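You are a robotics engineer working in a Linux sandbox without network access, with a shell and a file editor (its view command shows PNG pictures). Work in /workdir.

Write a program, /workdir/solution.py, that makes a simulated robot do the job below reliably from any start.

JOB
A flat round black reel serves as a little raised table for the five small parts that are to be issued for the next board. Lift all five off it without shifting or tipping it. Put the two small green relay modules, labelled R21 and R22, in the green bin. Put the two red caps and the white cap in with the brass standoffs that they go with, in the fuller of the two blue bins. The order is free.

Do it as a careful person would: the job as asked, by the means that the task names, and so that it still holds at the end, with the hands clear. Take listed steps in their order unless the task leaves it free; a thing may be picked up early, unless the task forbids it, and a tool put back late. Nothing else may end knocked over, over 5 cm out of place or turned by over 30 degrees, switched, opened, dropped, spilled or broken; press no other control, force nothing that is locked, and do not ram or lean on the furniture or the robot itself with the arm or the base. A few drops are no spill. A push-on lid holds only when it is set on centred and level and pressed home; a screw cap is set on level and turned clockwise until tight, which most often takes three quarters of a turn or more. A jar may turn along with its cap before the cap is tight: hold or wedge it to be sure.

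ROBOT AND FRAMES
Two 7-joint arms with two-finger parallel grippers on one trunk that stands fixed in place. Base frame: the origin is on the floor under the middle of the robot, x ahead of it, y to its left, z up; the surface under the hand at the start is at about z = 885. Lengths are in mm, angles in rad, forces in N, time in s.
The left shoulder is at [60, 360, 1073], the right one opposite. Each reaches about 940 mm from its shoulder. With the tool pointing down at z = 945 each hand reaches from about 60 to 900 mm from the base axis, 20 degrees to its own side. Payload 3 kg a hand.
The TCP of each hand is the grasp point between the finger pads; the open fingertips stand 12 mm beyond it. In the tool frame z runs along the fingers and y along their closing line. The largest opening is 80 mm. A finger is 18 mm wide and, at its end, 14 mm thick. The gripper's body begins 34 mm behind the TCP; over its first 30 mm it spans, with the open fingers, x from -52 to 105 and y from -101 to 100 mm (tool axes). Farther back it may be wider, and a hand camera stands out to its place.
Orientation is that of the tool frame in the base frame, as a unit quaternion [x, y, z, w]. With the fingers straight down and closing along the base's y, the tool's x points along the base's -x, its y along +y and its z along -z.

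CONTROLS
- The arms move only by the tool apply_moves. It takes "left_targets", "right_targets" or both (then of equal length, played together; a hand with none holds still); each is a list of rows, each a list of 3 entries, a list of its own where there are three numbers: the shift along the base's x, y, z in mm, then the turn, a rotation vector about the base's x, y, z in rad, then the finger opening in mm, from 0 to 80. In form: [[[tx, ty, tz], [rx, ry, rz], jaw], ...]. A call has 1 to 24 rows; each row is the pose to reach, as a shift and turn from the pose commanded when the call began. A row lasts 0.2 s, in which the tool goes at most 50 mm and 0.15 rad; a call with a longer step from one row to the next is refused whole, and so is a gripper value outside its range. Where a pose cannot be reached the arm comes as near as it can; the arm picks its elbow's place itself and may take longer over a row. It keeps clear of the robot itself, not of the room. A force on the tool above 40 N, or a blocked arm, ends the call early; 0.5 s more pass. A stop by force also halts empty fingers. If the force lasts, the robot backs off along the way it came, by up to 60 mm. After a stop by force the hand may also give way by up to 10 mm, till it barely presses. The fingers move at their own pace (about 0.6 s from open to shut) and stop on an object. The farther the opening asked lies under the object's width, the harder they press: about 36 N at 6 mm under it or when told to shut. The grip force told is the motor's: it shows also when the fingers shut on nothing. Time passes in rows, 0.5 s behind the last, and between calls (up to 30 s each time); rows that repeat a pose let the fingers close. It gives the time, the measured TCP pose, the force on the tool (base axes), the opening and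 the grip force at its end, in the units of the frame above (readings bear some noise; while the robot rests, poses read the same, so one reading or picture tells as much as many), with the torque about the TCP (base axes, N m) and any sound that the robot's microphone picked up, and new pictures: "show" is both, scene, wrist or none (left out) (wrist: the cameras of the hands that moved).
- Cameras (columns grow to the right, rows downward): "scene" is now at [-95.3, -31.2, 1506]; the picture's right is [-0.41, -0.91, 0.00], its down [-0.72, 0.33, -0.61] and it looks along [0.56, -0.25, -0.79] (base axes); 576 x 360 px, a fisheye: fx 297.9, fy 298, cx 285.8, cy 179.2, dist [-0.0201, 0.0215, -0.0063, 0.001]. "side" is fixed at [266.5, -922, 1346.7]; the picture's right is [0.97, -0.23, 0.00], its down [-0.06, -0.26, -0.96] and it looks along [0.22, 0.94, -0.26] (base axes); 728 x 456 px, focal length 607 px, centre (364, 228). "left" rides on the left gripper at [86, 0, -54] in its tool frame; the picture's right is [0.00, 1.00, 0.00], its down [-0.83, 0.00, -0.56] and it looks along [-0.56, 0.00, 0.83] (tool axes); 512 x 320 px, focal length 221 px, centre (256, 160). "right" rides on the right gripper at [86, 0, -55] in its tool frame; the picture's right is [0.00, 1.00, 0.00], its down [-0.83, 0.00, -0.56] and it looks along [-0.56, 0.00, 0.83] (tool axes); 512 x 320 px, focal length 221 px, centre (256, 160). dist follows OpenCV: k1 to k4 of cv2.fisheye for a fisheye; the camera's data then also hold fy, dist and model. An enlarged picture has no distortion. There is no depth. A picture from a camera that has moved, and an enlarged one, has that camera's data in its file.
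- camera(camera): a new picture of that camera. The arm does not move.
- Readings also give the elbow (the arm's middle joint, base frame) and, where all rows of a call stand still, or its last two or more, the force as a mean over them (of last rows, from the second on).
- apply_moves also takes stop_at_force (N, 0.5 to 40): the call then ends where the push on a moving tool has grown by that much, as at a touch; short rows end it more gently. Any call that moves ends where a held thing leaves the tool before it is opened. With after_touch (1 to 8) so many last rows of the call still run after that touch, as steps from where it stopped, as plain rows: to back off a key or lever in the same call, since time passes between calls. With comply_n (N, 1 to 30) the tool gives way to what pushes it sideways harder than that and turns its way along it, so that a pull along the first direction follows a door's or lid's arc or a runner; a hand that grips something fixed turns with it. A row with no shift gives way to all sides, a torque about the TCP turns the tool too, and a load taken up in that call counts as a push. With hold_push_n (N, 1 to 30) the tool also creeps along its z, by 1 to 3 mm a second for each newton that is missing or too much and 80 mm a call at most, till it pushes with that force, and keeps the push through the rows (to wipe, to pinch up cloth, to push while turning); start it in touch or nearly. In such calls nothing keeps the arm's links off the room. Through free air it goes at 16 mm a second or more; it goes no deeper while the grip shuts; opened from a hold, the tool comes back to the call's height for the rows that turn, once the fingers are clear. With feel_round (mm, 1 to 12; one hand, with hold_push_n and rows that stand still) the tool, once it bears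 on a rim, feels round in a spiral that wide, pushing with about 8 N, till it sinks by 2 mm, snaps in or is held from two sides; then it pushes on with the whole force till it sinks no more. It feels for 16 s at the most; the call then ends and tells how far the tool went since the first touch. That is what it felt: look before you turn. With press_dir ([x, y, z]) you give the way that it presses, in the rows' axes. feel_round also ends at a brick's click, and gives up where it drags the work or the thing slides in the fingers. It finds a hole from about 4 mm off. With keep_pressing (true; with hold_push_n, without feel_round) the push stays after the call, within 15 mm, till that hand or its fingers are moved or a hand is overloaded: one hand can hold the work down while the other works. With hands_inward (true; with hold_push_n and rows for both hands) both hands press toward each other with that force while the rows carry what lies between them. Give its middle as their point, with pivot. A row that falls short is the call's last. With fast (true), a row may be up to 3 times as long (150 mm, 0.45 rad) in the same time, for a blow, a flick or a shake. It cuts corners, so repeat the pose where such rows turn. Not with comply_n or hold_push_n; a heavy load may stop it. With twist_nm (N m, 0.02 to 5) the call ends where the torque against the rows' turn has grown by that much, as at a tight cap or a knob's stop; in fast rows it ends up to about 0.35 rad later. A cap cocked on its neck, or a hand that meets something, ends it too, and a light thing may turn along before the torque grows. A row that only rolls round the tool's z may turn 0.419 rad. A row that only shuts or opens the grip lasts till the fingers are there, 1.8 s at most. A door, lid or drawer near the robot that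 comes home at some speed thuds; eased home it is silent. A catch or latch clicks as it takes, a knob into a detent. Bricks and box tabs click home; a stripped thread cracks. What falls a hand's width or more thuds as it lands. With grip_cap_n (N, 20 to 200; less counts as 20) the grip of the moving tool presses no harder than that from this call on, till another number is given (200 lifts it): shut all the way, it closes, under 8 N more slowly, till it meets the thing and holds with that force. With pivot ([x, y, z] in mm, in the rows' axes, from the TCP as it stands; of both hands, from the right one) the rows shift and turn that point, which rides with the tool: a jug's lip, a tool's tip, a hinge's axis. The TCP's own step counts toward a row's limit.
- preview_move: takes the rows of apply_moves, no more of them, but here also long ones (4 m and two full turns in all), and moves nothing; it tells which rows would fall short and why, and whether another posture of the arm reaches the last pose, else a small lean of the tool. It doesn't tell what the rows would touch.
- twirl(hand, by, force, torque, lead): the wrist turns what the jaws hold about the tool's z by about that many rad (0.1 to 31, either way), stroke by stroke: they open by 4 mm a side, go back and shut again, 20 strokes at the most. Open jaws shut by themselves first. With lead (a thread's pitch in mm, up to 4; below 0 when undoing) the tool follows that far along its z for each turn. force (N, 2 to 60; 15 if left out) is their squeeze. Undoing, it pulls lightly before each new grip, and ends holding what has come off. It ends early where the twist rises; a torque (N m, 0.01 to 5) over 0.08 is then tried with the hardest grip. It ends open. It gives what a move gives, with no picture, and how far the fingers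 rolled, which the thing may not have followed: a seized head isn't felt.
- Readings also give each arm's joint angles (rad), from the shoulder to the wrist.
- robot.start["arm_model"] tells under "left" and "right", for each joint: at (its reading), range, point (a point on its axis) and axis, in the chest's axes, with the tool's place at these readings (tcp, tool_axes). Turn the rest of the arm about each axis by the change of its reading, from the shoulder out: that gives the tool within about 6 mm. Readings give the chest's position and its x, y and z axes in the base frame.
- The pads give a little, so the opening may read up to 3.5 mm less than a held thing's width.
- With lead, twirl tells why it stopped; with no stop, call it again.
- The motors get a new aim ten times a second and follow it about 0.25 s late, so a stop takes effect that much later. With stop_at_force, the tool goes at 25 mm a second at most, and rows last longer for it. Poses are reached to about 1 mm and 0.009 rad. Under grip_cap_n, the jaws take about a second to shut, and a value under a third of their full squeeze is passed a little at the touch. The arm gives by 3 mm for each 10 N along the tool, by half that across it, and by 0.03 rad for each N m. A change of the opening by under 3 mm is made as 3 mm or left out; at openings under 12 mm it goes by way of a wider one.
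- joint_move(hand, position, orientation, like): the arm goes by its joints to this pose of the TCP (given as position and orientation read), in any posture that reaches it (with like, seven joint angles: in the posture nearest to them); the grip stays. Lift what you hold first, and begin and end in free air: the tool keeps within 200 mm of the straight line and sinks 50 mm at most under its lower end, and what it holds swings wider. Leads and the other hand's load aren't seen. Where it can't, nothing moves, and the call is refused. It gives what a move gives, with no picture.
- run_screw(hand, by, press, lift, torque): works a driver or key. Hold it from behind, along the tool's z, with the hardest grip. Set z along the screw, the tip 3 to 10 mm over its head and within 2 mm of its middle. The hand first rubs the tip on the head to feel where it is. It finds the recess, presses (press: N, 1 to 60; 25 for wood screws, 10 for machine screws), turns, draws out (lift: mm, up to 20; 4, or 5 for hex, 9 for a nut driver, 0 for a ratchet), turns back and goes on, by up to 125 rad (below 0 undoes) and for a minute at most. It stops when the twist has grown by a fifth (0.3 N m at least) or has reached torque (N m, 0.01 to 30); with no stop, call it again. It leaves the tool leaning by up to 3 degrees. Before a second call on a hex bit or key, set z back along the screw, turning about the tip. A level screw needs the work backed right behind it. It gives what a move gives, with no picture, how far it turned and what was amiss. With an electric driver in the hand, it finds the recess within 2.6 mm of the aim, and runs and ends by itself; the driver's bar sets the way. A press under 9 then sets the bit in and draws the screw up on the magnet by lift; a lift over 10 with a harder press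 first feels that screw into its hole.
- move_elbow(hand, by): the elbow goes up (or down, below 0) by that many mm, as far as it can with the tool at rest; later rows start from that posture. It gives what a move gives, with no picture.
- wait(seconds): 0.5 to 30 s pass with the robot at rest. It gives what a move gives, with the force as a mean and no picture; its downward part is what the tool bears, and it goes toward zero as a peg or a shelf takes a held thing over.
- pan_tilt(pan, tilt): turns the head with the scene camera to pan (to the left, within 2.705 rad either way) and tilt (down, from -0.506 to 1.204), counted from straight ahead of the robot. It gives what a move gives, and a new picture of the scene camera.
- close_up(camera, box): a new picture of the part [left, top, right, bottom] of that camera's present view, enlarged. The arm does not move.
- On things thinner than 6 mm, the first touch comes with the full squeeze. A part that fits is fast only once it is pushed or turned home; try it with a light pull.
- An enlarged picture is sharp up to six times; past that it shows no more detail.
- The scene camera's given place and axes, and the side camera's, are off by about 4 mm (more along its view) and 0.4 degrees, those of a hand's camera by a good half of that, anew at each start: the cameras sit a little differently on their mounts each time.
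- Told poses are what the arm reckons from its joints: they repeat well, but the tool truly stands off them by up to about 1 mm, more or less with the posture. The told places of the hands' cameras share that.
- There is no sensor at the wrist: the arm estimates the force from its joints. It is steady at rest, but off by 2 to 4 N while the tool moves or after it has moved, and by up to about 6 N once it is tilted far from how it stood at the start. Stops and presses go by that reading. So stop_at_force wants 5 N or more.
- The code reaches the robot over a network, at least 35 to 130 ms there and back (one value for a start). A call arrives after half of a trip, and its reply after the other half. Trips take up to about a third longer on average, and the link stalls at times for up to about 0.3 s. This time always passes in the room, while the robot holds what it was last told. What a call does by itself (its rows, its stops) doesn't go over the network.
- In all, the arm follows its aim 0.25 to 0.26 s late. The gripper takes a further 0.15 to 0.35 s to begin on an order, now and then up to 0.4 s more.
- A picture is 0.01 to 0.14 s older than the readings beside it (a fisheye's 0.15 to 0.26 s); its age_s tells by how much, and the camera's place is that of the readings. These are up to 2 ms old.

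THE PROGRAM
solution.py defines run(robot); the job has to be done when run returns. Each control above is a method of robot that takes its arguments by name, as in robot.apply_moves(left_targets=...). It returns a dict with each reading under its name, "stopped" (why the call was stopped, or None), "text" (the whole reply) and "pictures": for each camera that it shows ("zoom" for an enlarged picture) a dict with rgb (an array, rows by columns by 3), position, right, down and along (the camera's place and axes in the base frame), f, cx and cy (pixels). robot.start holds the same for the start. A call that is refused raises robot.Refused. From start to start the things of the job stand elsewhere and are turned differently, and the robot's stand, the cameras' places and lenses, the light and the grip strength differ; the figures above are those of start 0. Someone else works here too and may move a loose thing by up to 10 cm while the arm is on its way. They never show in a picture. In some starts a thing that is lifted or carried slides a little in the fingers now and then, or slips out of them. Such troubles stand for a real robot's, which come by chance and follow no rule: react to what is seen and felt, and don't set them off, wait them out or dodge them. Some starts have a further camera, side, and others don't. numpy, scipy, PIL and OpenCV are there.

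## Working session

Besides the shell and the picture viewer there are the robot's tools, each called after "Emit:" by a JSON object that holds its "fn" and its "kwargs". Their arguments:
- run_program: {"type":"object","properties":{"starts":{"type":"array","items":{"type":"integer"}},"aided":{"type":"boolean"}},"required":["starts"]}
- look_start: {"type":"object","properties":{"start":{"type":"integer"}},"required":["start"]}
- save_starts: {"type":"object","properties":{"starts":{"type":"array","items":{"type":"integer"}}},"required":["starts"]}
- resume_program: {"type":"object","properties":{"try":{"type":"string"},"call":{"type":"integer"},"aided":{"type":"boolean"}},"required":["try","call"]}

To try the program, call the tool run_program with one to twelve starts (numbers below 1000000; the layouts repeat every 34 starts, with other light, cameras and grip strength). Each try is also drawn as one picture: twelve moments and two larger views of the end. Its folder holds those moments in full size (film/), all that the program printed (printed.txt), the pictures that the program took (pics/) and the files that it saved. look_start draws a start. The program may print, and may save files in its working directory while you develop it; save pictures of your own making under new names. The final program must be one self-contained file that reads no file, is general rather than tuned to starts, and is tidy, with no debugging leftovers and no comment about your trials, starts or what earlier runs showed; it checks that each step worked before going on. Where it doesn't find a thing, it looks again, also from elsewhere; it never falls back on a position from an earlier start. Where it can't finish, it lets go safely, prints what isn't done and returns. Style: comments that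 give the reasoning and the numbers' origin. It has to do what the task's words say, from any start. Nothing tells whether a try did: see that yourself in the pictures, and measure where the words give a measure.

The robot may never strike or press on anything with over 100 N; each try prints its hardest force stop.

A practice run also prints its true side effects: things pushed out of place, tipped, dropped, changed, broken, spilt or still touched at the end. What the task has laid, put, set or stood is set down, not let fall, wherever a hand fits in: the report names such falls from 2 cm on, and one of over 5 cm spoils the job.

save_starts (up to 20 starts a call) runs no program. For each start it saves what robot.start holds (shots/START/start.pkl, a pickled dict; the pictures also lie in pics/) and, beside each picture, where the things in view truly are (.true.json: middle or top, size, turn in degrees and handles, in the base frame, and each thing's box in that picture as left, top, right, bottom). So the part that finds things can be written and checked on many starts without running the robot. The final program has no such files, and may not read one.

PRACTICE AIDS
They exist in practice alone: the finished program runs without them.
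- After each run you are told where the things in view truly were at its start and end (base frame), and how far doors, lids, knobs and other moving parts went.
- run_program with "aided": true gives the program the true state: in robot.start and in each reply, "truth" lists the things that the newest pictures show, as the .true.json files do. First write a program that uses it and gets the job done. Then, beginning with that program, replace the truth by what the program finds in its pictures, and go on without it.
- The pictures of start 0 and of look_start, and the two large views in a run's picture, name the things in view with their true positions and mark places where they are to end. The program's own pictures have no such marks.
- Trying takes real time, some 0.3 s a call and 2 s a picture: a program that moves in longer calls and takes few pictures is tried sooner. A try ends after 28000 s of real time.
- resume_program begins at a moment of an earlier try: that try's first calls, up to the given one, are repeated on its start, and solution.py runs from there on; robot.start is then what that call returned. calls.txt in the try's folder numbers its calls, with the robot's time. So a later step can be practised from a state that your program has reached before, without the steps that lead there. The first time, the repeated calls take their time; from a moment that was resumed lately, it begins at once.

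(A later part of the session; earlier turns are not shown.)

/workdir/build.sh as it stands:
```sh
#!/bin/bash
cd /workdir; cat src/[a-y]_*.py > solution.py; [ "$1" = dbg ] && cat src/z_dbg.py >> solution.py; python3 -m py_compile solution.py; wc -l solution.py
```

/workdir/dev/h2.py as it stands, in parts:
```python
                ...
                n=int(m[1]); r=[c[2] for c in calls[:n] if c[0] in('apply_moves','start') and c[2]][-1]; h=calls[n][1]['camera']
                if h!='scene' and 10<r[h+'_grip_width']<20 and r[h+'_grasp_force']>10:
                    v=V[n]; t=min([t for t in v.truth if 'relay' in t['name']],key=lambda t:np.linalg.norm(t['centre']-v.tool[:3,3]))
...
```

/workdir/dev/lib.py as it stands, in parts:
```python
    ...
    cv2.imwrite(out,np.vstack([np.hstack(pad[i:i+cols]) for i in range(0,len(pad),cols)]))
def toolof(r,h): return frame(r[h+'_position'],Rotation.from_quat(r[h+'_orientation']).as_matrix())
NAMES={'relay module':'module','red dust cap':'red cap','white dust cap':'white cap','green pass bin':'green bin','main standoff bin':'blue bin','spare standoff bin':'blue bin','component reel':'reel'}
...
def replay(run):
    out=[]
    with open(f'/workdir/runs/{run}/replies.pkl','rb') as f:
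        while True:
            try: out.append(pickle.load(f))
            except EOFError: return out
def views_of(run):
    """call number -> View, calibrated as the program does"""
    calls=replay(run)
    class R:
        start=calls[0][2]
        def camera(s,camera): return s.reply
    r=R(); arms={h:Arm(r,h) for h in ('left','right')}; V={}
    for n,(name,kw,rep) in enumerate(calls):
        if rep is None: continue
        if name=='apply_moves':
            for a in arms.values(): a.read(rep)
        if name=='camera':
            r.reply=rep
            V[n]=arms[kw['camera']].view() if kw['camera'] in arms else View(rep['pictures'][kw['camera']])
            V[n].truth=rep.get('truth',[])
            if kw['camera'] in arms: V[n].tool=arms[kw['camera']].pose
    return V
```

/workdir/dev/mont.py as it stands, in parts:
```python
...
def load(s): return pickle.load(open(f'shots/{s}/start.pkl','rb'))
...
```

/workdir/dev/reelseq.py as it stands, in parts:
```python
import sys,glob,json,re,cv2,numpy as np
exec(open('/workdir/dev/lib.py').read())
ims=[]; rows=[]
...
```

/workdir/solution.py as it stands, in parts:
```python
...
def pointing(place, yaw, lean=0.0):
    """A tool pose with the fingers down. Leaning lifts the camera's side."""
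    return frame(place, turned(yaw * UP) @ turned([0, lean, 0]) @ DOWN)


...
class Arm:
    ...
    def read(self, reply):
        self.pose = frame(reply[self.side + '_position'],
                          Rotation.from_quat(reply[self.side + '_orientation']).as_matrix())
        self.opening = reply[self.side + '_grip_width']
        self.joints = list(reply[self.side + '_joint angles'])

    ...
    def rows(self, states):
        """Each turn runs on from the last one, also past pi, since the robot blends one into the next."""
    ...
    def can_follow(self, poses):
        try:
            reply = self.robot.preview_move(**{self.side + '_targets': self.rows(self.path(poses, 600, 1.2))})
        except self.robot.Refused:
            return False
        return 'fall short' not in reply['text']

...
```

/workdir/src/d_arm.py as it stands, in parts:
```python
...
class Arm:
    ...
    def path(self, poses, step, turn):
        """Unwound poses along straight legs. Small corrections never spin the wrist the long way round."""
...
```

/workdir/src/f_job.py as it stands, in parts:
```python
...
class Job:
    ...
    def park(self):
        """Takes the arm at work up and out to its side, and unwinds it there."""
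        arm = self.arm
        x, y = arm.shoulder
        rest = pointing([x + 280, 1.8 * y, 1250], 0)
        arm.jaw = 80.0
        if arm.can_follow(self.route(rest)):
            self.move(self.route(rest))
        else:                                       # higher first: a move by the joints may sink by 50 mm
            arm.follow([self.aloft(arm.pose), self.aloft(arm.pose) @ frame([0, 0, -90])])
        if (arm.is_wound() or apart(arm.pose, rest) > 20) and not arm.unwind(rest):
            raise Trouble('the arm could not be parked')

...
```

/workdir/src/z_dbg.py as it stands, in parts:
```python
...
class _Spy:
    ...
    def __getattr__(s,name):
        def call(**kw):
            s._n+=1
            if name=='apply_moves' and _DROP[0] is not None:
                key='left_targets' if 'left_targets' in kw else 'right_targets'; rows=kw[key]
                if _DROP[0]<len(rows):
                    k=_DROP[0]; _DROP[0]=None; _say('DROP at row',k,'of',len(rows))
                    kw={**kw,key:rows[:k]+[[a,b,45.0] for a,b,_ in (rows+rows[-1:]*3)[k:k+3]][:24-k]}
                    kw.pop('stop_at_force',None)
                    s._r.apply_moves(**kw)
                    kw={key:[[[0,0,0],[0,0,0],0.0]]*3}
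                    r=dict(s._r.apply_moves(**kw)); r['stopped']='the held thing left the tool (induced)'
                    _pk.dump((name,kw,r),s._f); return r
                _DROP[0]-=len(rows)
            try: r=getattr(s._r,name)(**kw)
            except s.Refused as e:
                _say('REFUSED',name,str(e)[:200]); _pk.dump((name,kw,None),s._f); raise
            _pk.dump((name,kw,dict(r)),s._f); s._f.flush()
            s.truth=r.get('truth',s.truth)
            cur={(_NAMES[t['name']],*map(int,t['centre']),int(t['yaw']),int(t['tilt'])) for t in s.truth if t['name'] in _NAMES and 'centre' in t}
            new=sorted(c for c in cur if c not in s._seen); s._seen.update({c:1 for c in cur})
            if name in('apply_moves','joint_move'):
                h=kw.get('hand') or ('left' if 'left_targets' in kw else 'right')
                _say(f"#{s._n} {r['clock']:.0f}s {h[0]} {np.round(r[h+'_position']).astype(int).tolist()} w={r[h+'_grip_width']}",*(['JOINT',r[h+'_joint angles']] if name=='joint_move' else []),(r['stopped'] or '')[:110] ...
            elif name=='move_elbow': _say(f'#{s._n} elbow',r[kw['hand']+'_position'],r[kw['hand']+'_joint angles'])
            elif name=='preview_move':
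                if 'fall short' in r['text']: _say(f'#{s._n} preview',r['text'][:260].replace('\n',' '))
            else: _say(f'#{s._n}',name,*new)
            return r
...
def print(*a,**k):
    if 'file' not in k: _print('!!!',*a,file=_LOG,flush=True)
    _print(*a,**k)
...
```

View /workdir/dev/t2.png

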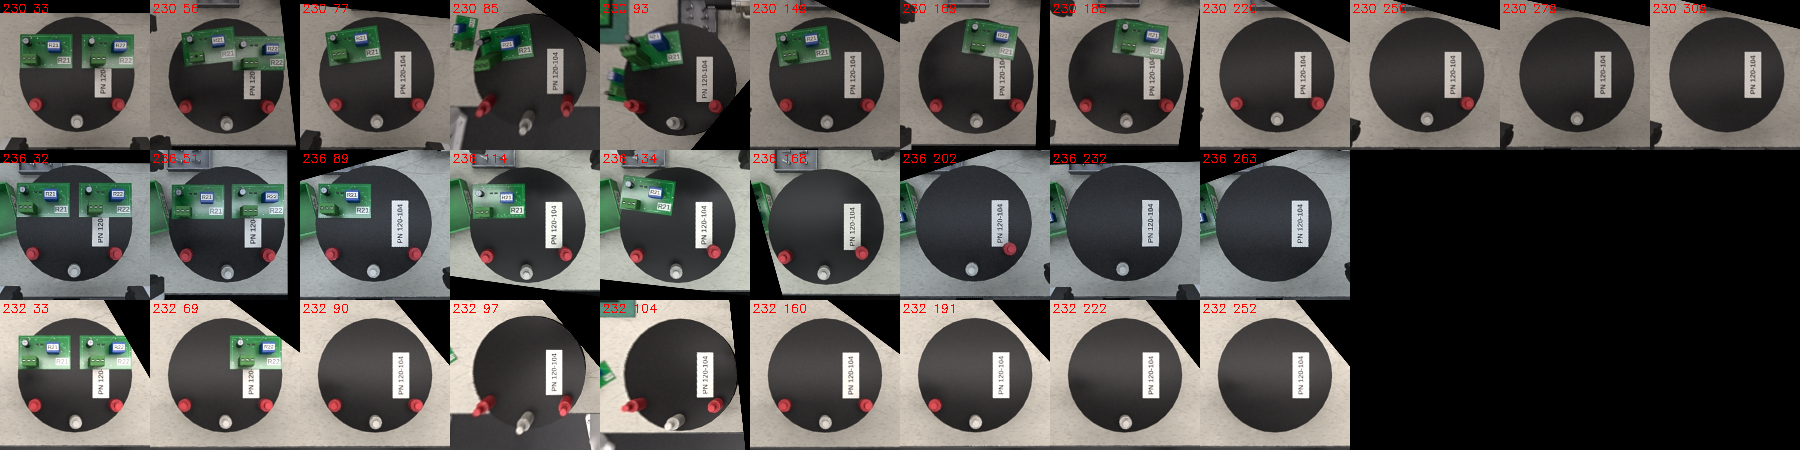

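View /workdir/dev/t.png

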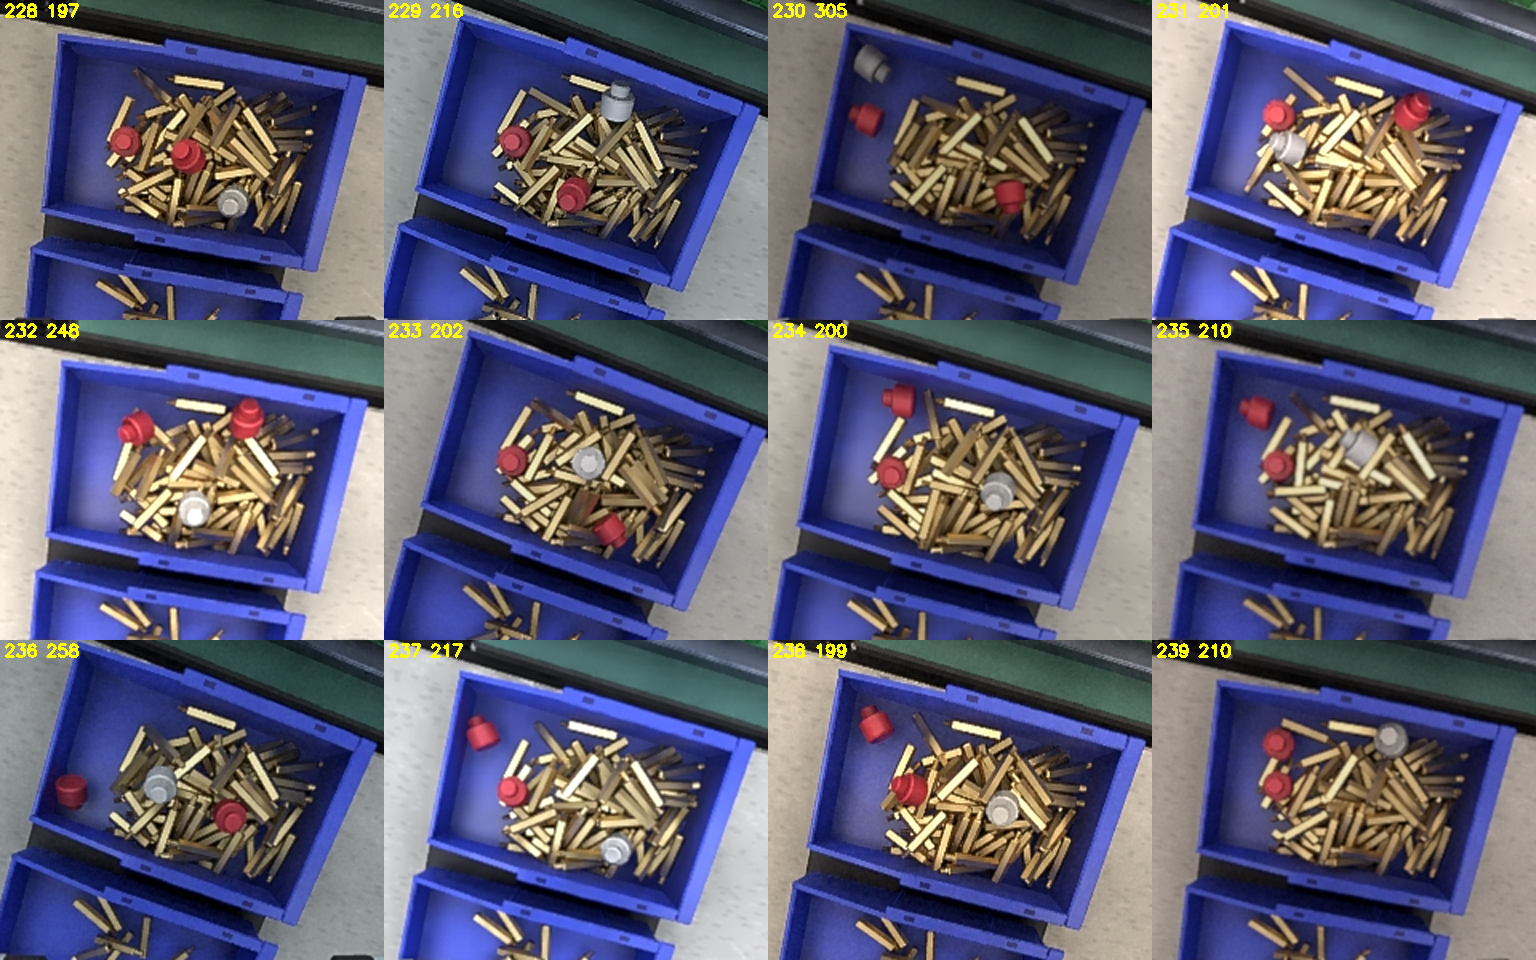

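```bash
cd /workdir && cp solution.py dev/final_035.py && ./build.sh dbg
```

```text
1333 solution.py
```

Emit:
{"fn": "run_program", "kwargs": {"starts": [230], "aided": true}}

```text
start 230: the program ran to its end; ended at 377 s after 229 calls; force stops 0; side effects: none; picture: runs/037_start230/film.png
truly, at the start (base frame, mm): relay module middle [455.0, -53.0, 977.0], turned -90.0 degrees; green pass bin top [426.0, 284.0, 888.0], turned -56.0 degrees; relay module middle [455.0, -147.0, 977.0], turned -90.0 degrees; red dust cap middle [375.0, -40.0, 974.0], turned -90.0 degrees; main standoff bin top [911.0, -114.0, 916.0], turned -90.0 degrees; white dust cap middle [350.0, -100.0, 974.0], turned -90.0 degrees; red dust cap middle [375.0, -160.0, 974.0], turned -90.0 degrees; component reel middle [420.0, -100.0, 958.0], turned -90.0 degrees; freshly soldered board middle [640.0, 200.0, 890.0], turned -90.0 degrees; amber standoff driver middle [623.0, -270.0, 913.0], turned 180.0 degrees; driver spindle middle [605.0, -156.0, 916.0], slid to -0.0 (shut 0.0, open 8.0); hexagon socket middle [605.0, -131.0, 916.0], turned to 0.0 degrees (shut 0.0, open 360.0); bowl controller plug middle [936.0, 390.0, 1100.0], turned -90.0 degrees; green pass bin middle [427.0, 283.0, 907.0], turned -56.0 degrees; flux cleaner pot middle [420.0, -100.0, 918.0], turned -90.0 degrees; feed rate dial middle [791.0, 392.0, 928.0], turned to -45.0 degrees (shut -45.0, open 45.0)
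truly, at the end (base frame, mm): relay module middle [443.0, 261.0, 900.0], turned 33.0 degrees; green pass bin top [426.0, 284.0, 888.0], turned -56.0 degrees; relay module middle [408.0, 313.0, 900.0], turned 34.0 degrees; red dust cap middle [887.0, -140.0, 938.0], turned -50.0 degrees; white dust cap middle [925.0, -157.0, 947.0], turned -102.0 degrees; red dust cap middle [907.0, -109.0, 944.0], turned -88.0 degrees; component reel middle [420.0, -100.0, 958.0], turned -90.0 degrees; route card middle [570.0, 650.0, 886.0], turned -90.0 degrees
truly, parts that move: driver spindle slides from 0 (shut) to 8 (open) mm: -0 at the start, -0 to -0 on the way, -0 at the end; hexagon socket turns from 0 (shut) to 360 (open) degrees: 0 at the start, 0 to 0 on the way, 0 at the end; feed rate dial turns from -45 (shut) to 45 (open) degrees: -45 at the start, -45 to -45 on the way, -45 at the end; bowl feeder switch turns from -12 (shut) to 12 (open) degrees: -12 at the start, -12 to -12 on the way, -12 at the end; conveyor main switch turns from -45 (shut) to 45 (open) degrees: 45 at the start, 45 to 45 on the way, 45 at the end
Trying again: the module slipped out of the fingers.
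Done: all five parts were seen in their bins.
```

```bash
cd /workdir && ./build.sh && cmp solution.py dev/final_035.py && cat > dev/n8.py <<'E'
exec(open('/workdir/dev/lib.py').read())
R=replay(sys.argv[1]); held=False
for n,(name,kw,r) in enumerate(R):
    if name!='apply_moves' or r is None: continue
    h='left' if 'left_targets' in kw else 'right'; rows=kw[h+'_targets']
    if rows[-1][2]==0:
        print(n,round(r['clock'],1),len(rows),np.round(r[h+'_position']),'w',r[h+'_grip_width'],'F',r[h+'_grasp_force'],(r['stopped'] or '')[:90])
    if n>int(sys.argv[2]): break
E
python3 dev/n8.py 037_start230 200; grep "plan" runs/037_start230/log.txt | head -8
```

```text
1263 solution.py
37 64.3 2 [458. -68. 981.] w 14.6 F 23.1 
38 65.8 4 [ 458.  -68. 1001.] w 14.6 F 23.2 
41 72.2 22 [ 454.  270. 1039.] w 14.6 F 22.8 
42 73.5 3 [454. 270. 974.] w 14.6 F 23.0 
44 74.7 2 [453. 271. 970.] w 14.6 F 23.3 
45 78.9 18 [453. 270. 904.] w 14.6 F 23.0 
68 115.8 2 [ 458. -162.  981.] w 14.6 F 22.4 
69 117.2 4 [ 459. -162. 1001.] w 14.6 F 22.6 
72 122.2 22 [ 413.  177. 1070.] w 0.0 F 18.3 stopped in row 14 (right hand): the held thing left the tool; the commanded pose is now th
118 203.5 2 [407. 149. 902.] w 14.3 F 23.1 
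119 204.9 4 [407. 149. 922.] w 14.3 F 22.9 
122 211.4 22 [ 413.  247. 1071.] w 14.3 F 23.3 
123 215.5 17 [419. 324. 975.] w 14.3 F 23.4 
125 216.8 2 [418. 324. 969.] w 14.3 F 23.0 
126 221.0 18 [417. 324. 907.] w 14.3 F 23.1 
149 255.2 2 [376. -41. 980.] w 17.1 F 22.9 
150 256.6 4 [ 376.  -41. 1000.] w 17.1 F 23.1 
153 263.2 22 [ 901. -139. 1003.] w 16.8 F 23.2 
155 264.5 2 [ 900. -140.  997.] w 16.8 F 23.1 
156 268.1 14 [ 900. -140.  953.] w 16.8 F 22.4 stopped in row 14 (right hand): the force on the tool changed by as much as was asked; the
177 295.6 2 [ 376. -160.  980.] w 17.1 F 22.7 
178 297.1 4 [ 376. -160. 1000.] w 17.1 F 23.6 
181 304.1 22 [ 901. -110. 1005.] w 16.8 F 23.0 
183 305.4 2 [ 901. -110. 1000.] w 16.8 F 23.0 
184 308.8 14 [ 901. -110.  954.] w 16.8 F 23.2 
    plan [] -> <grip w15.2 [14.0, 3.1, 16.6] c0.0 y180> (22.8s)
    plan [] -> <grip w15.2 [14.0, 3.1, 16.6] c0.0 y180> (22.4s)
    plan [] -> <grip w15.2 [14.0, 3.1, 16.6] c0.0 y180> (19.5s)
    plan [] -> <grip w18.0 [-0.0, 0.0, 15.5] c0.0 y-165> (10.1s)
    plan [] -> <grip w18.0 [-0.0, -0.0, 15.5] c0.0 y-167> (10.2s)
    plan [] -> <grip w18.0 [-0.0, -0.0, 15.5] c0.0 y-175> (12.5s)
```

```bash
cd /workdir && cat > dev/n9.py <<'E'
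import glob,pickle,os,numpy as np
def replay(p):
    out=[]
    with open(p,'rb') as f:
        while True:
            try: out.append(pickle.load(f))
            except EOFError: return out
rows=[]
for p in sorted(glob.glob('/workdir/runs/0[23]*/replies.pkl')):
    run=p.split('/')[-2]; log=open(os.path.dirname(p)+'/log.txt').read()
    if 'DROP' in log: continue
    F=[]; slips=[]; t0=None; picks=0
    for name,kw,r in replay(p):
        if name!='apply_moves' or r is None: continue
        h='left' if 'left_targets' in kw else 'right'; rw=kw[h+'_targets']; w=r[h+'_grip_width']
        if rw[-1][2]==0 and w>5:
            F.append(r[h+'_grasp_force'])
            if t0 is None: t0=r['clock']; w0=w; picks+=1
        elif rw[-1][2]==0 and t0 is not None:
            slips.append((round(r['clock']-t0,1),w0,(r['stopped'] or '')[11:18])); t0=None
        else: t0=None
    if F: rows.append((round(float(np.median(F)),1),run,picks,slips))
for r in sorted(rows): print(*r)
E
python3 dev/n9.py
```

```text
20.9 027_start122 5 []
20.9 030_start209 5 []
21.9 032_start20 4 []
22.0 023_start105 5 []
22.9 022_start23 5 []
23.0 037_start230 6 [(6.4, 14.6, 'row 14 ')]
23.1 030_start212 5 []
23.1 030_start213 5 [(11.2, 14.4, 'row 11 ')]
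24.0 027_start120 5 []
24.0 030_start215 5 []
25.0 022_start14 5 []
25.1 023_start102 5 []
26.9 022_start32 6 [(3.4, 18.5, 'row 4 (')]
27.9 027_start118 5 []
28.0 023_start107 5 []
29.0 023_start110 5 []
29.9 023_start103 5 []
30.9 027_start117 5 []
31.9 030_start210 5 []
32.0 030_start205 5 []
33.0 030_start208 5 []
34.0 022_start19 5 []
36.0 022_start13 5 []
36.1 027_start130 5 []
36.9 027_start132 5 []
37.0 023_start112 5 []
37.0 030_start207 5 []
37.0 030_start214 5 []
37.1 023_start114 5 []
38.0 030_start204 5 []
38.0 030_start206 5 []
39.0 023_start111 5 []
39.0 027_start129 5 []
40.0 020_start7 2 []
40.0 022_start7 6 []
40.1 027_start126 5 []
40.1 027_start133 5 []
40.8 023_start106 5 [(21.7, 14.2, 'row 8 (')]
40.9 025_start29 1 []
40.9 026_start106 1 []
41.0 024_start106 1 []
43.0 021_start3 2 []
43.0 023_start104 5 []
43.0 027_start127 5 []
43.0 030_start211 6 [(4.3, 14.3, 'row 5 (')]
44.0 027_start119 5 []
44.0 027_start128 5 []
```

```bash
cd /workdir && python3 - <<'E'
p='src/f_job.py'; s=open(p).read()
old="""        rest = pointing([x + 280, 1.8 * y, 1250], 0)
        arm.jaw = 80.0
"""
new="""        rest = pointing([x + 280, 1.8 * y, 1250], 0)
        if not self.held:                           # a part that could not be put back must not be dropped
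            arm.jaw = 80.0
"""
assert old in s
open(p,'w').write(s.replace(old,new))
E
./build.sh && diff solution.py dev/final_035.py; awk 'length>114' solution.py; grep -n -i "truth\|open(\|pickle\|trial\|debug\|start [0-9]" solution.py; python3 -m pyflakes solution.py 2>&1 | head; cp solution.py dev/final_038.py
```

```text
1264 solution.py
864,865c864
<         if not self.held:                           # a part that could not be put back must not be dropped
<             arm.jaw = 80.0
---
>         arm.jaw = 80.0
python3.13: No module named pyflakes
```

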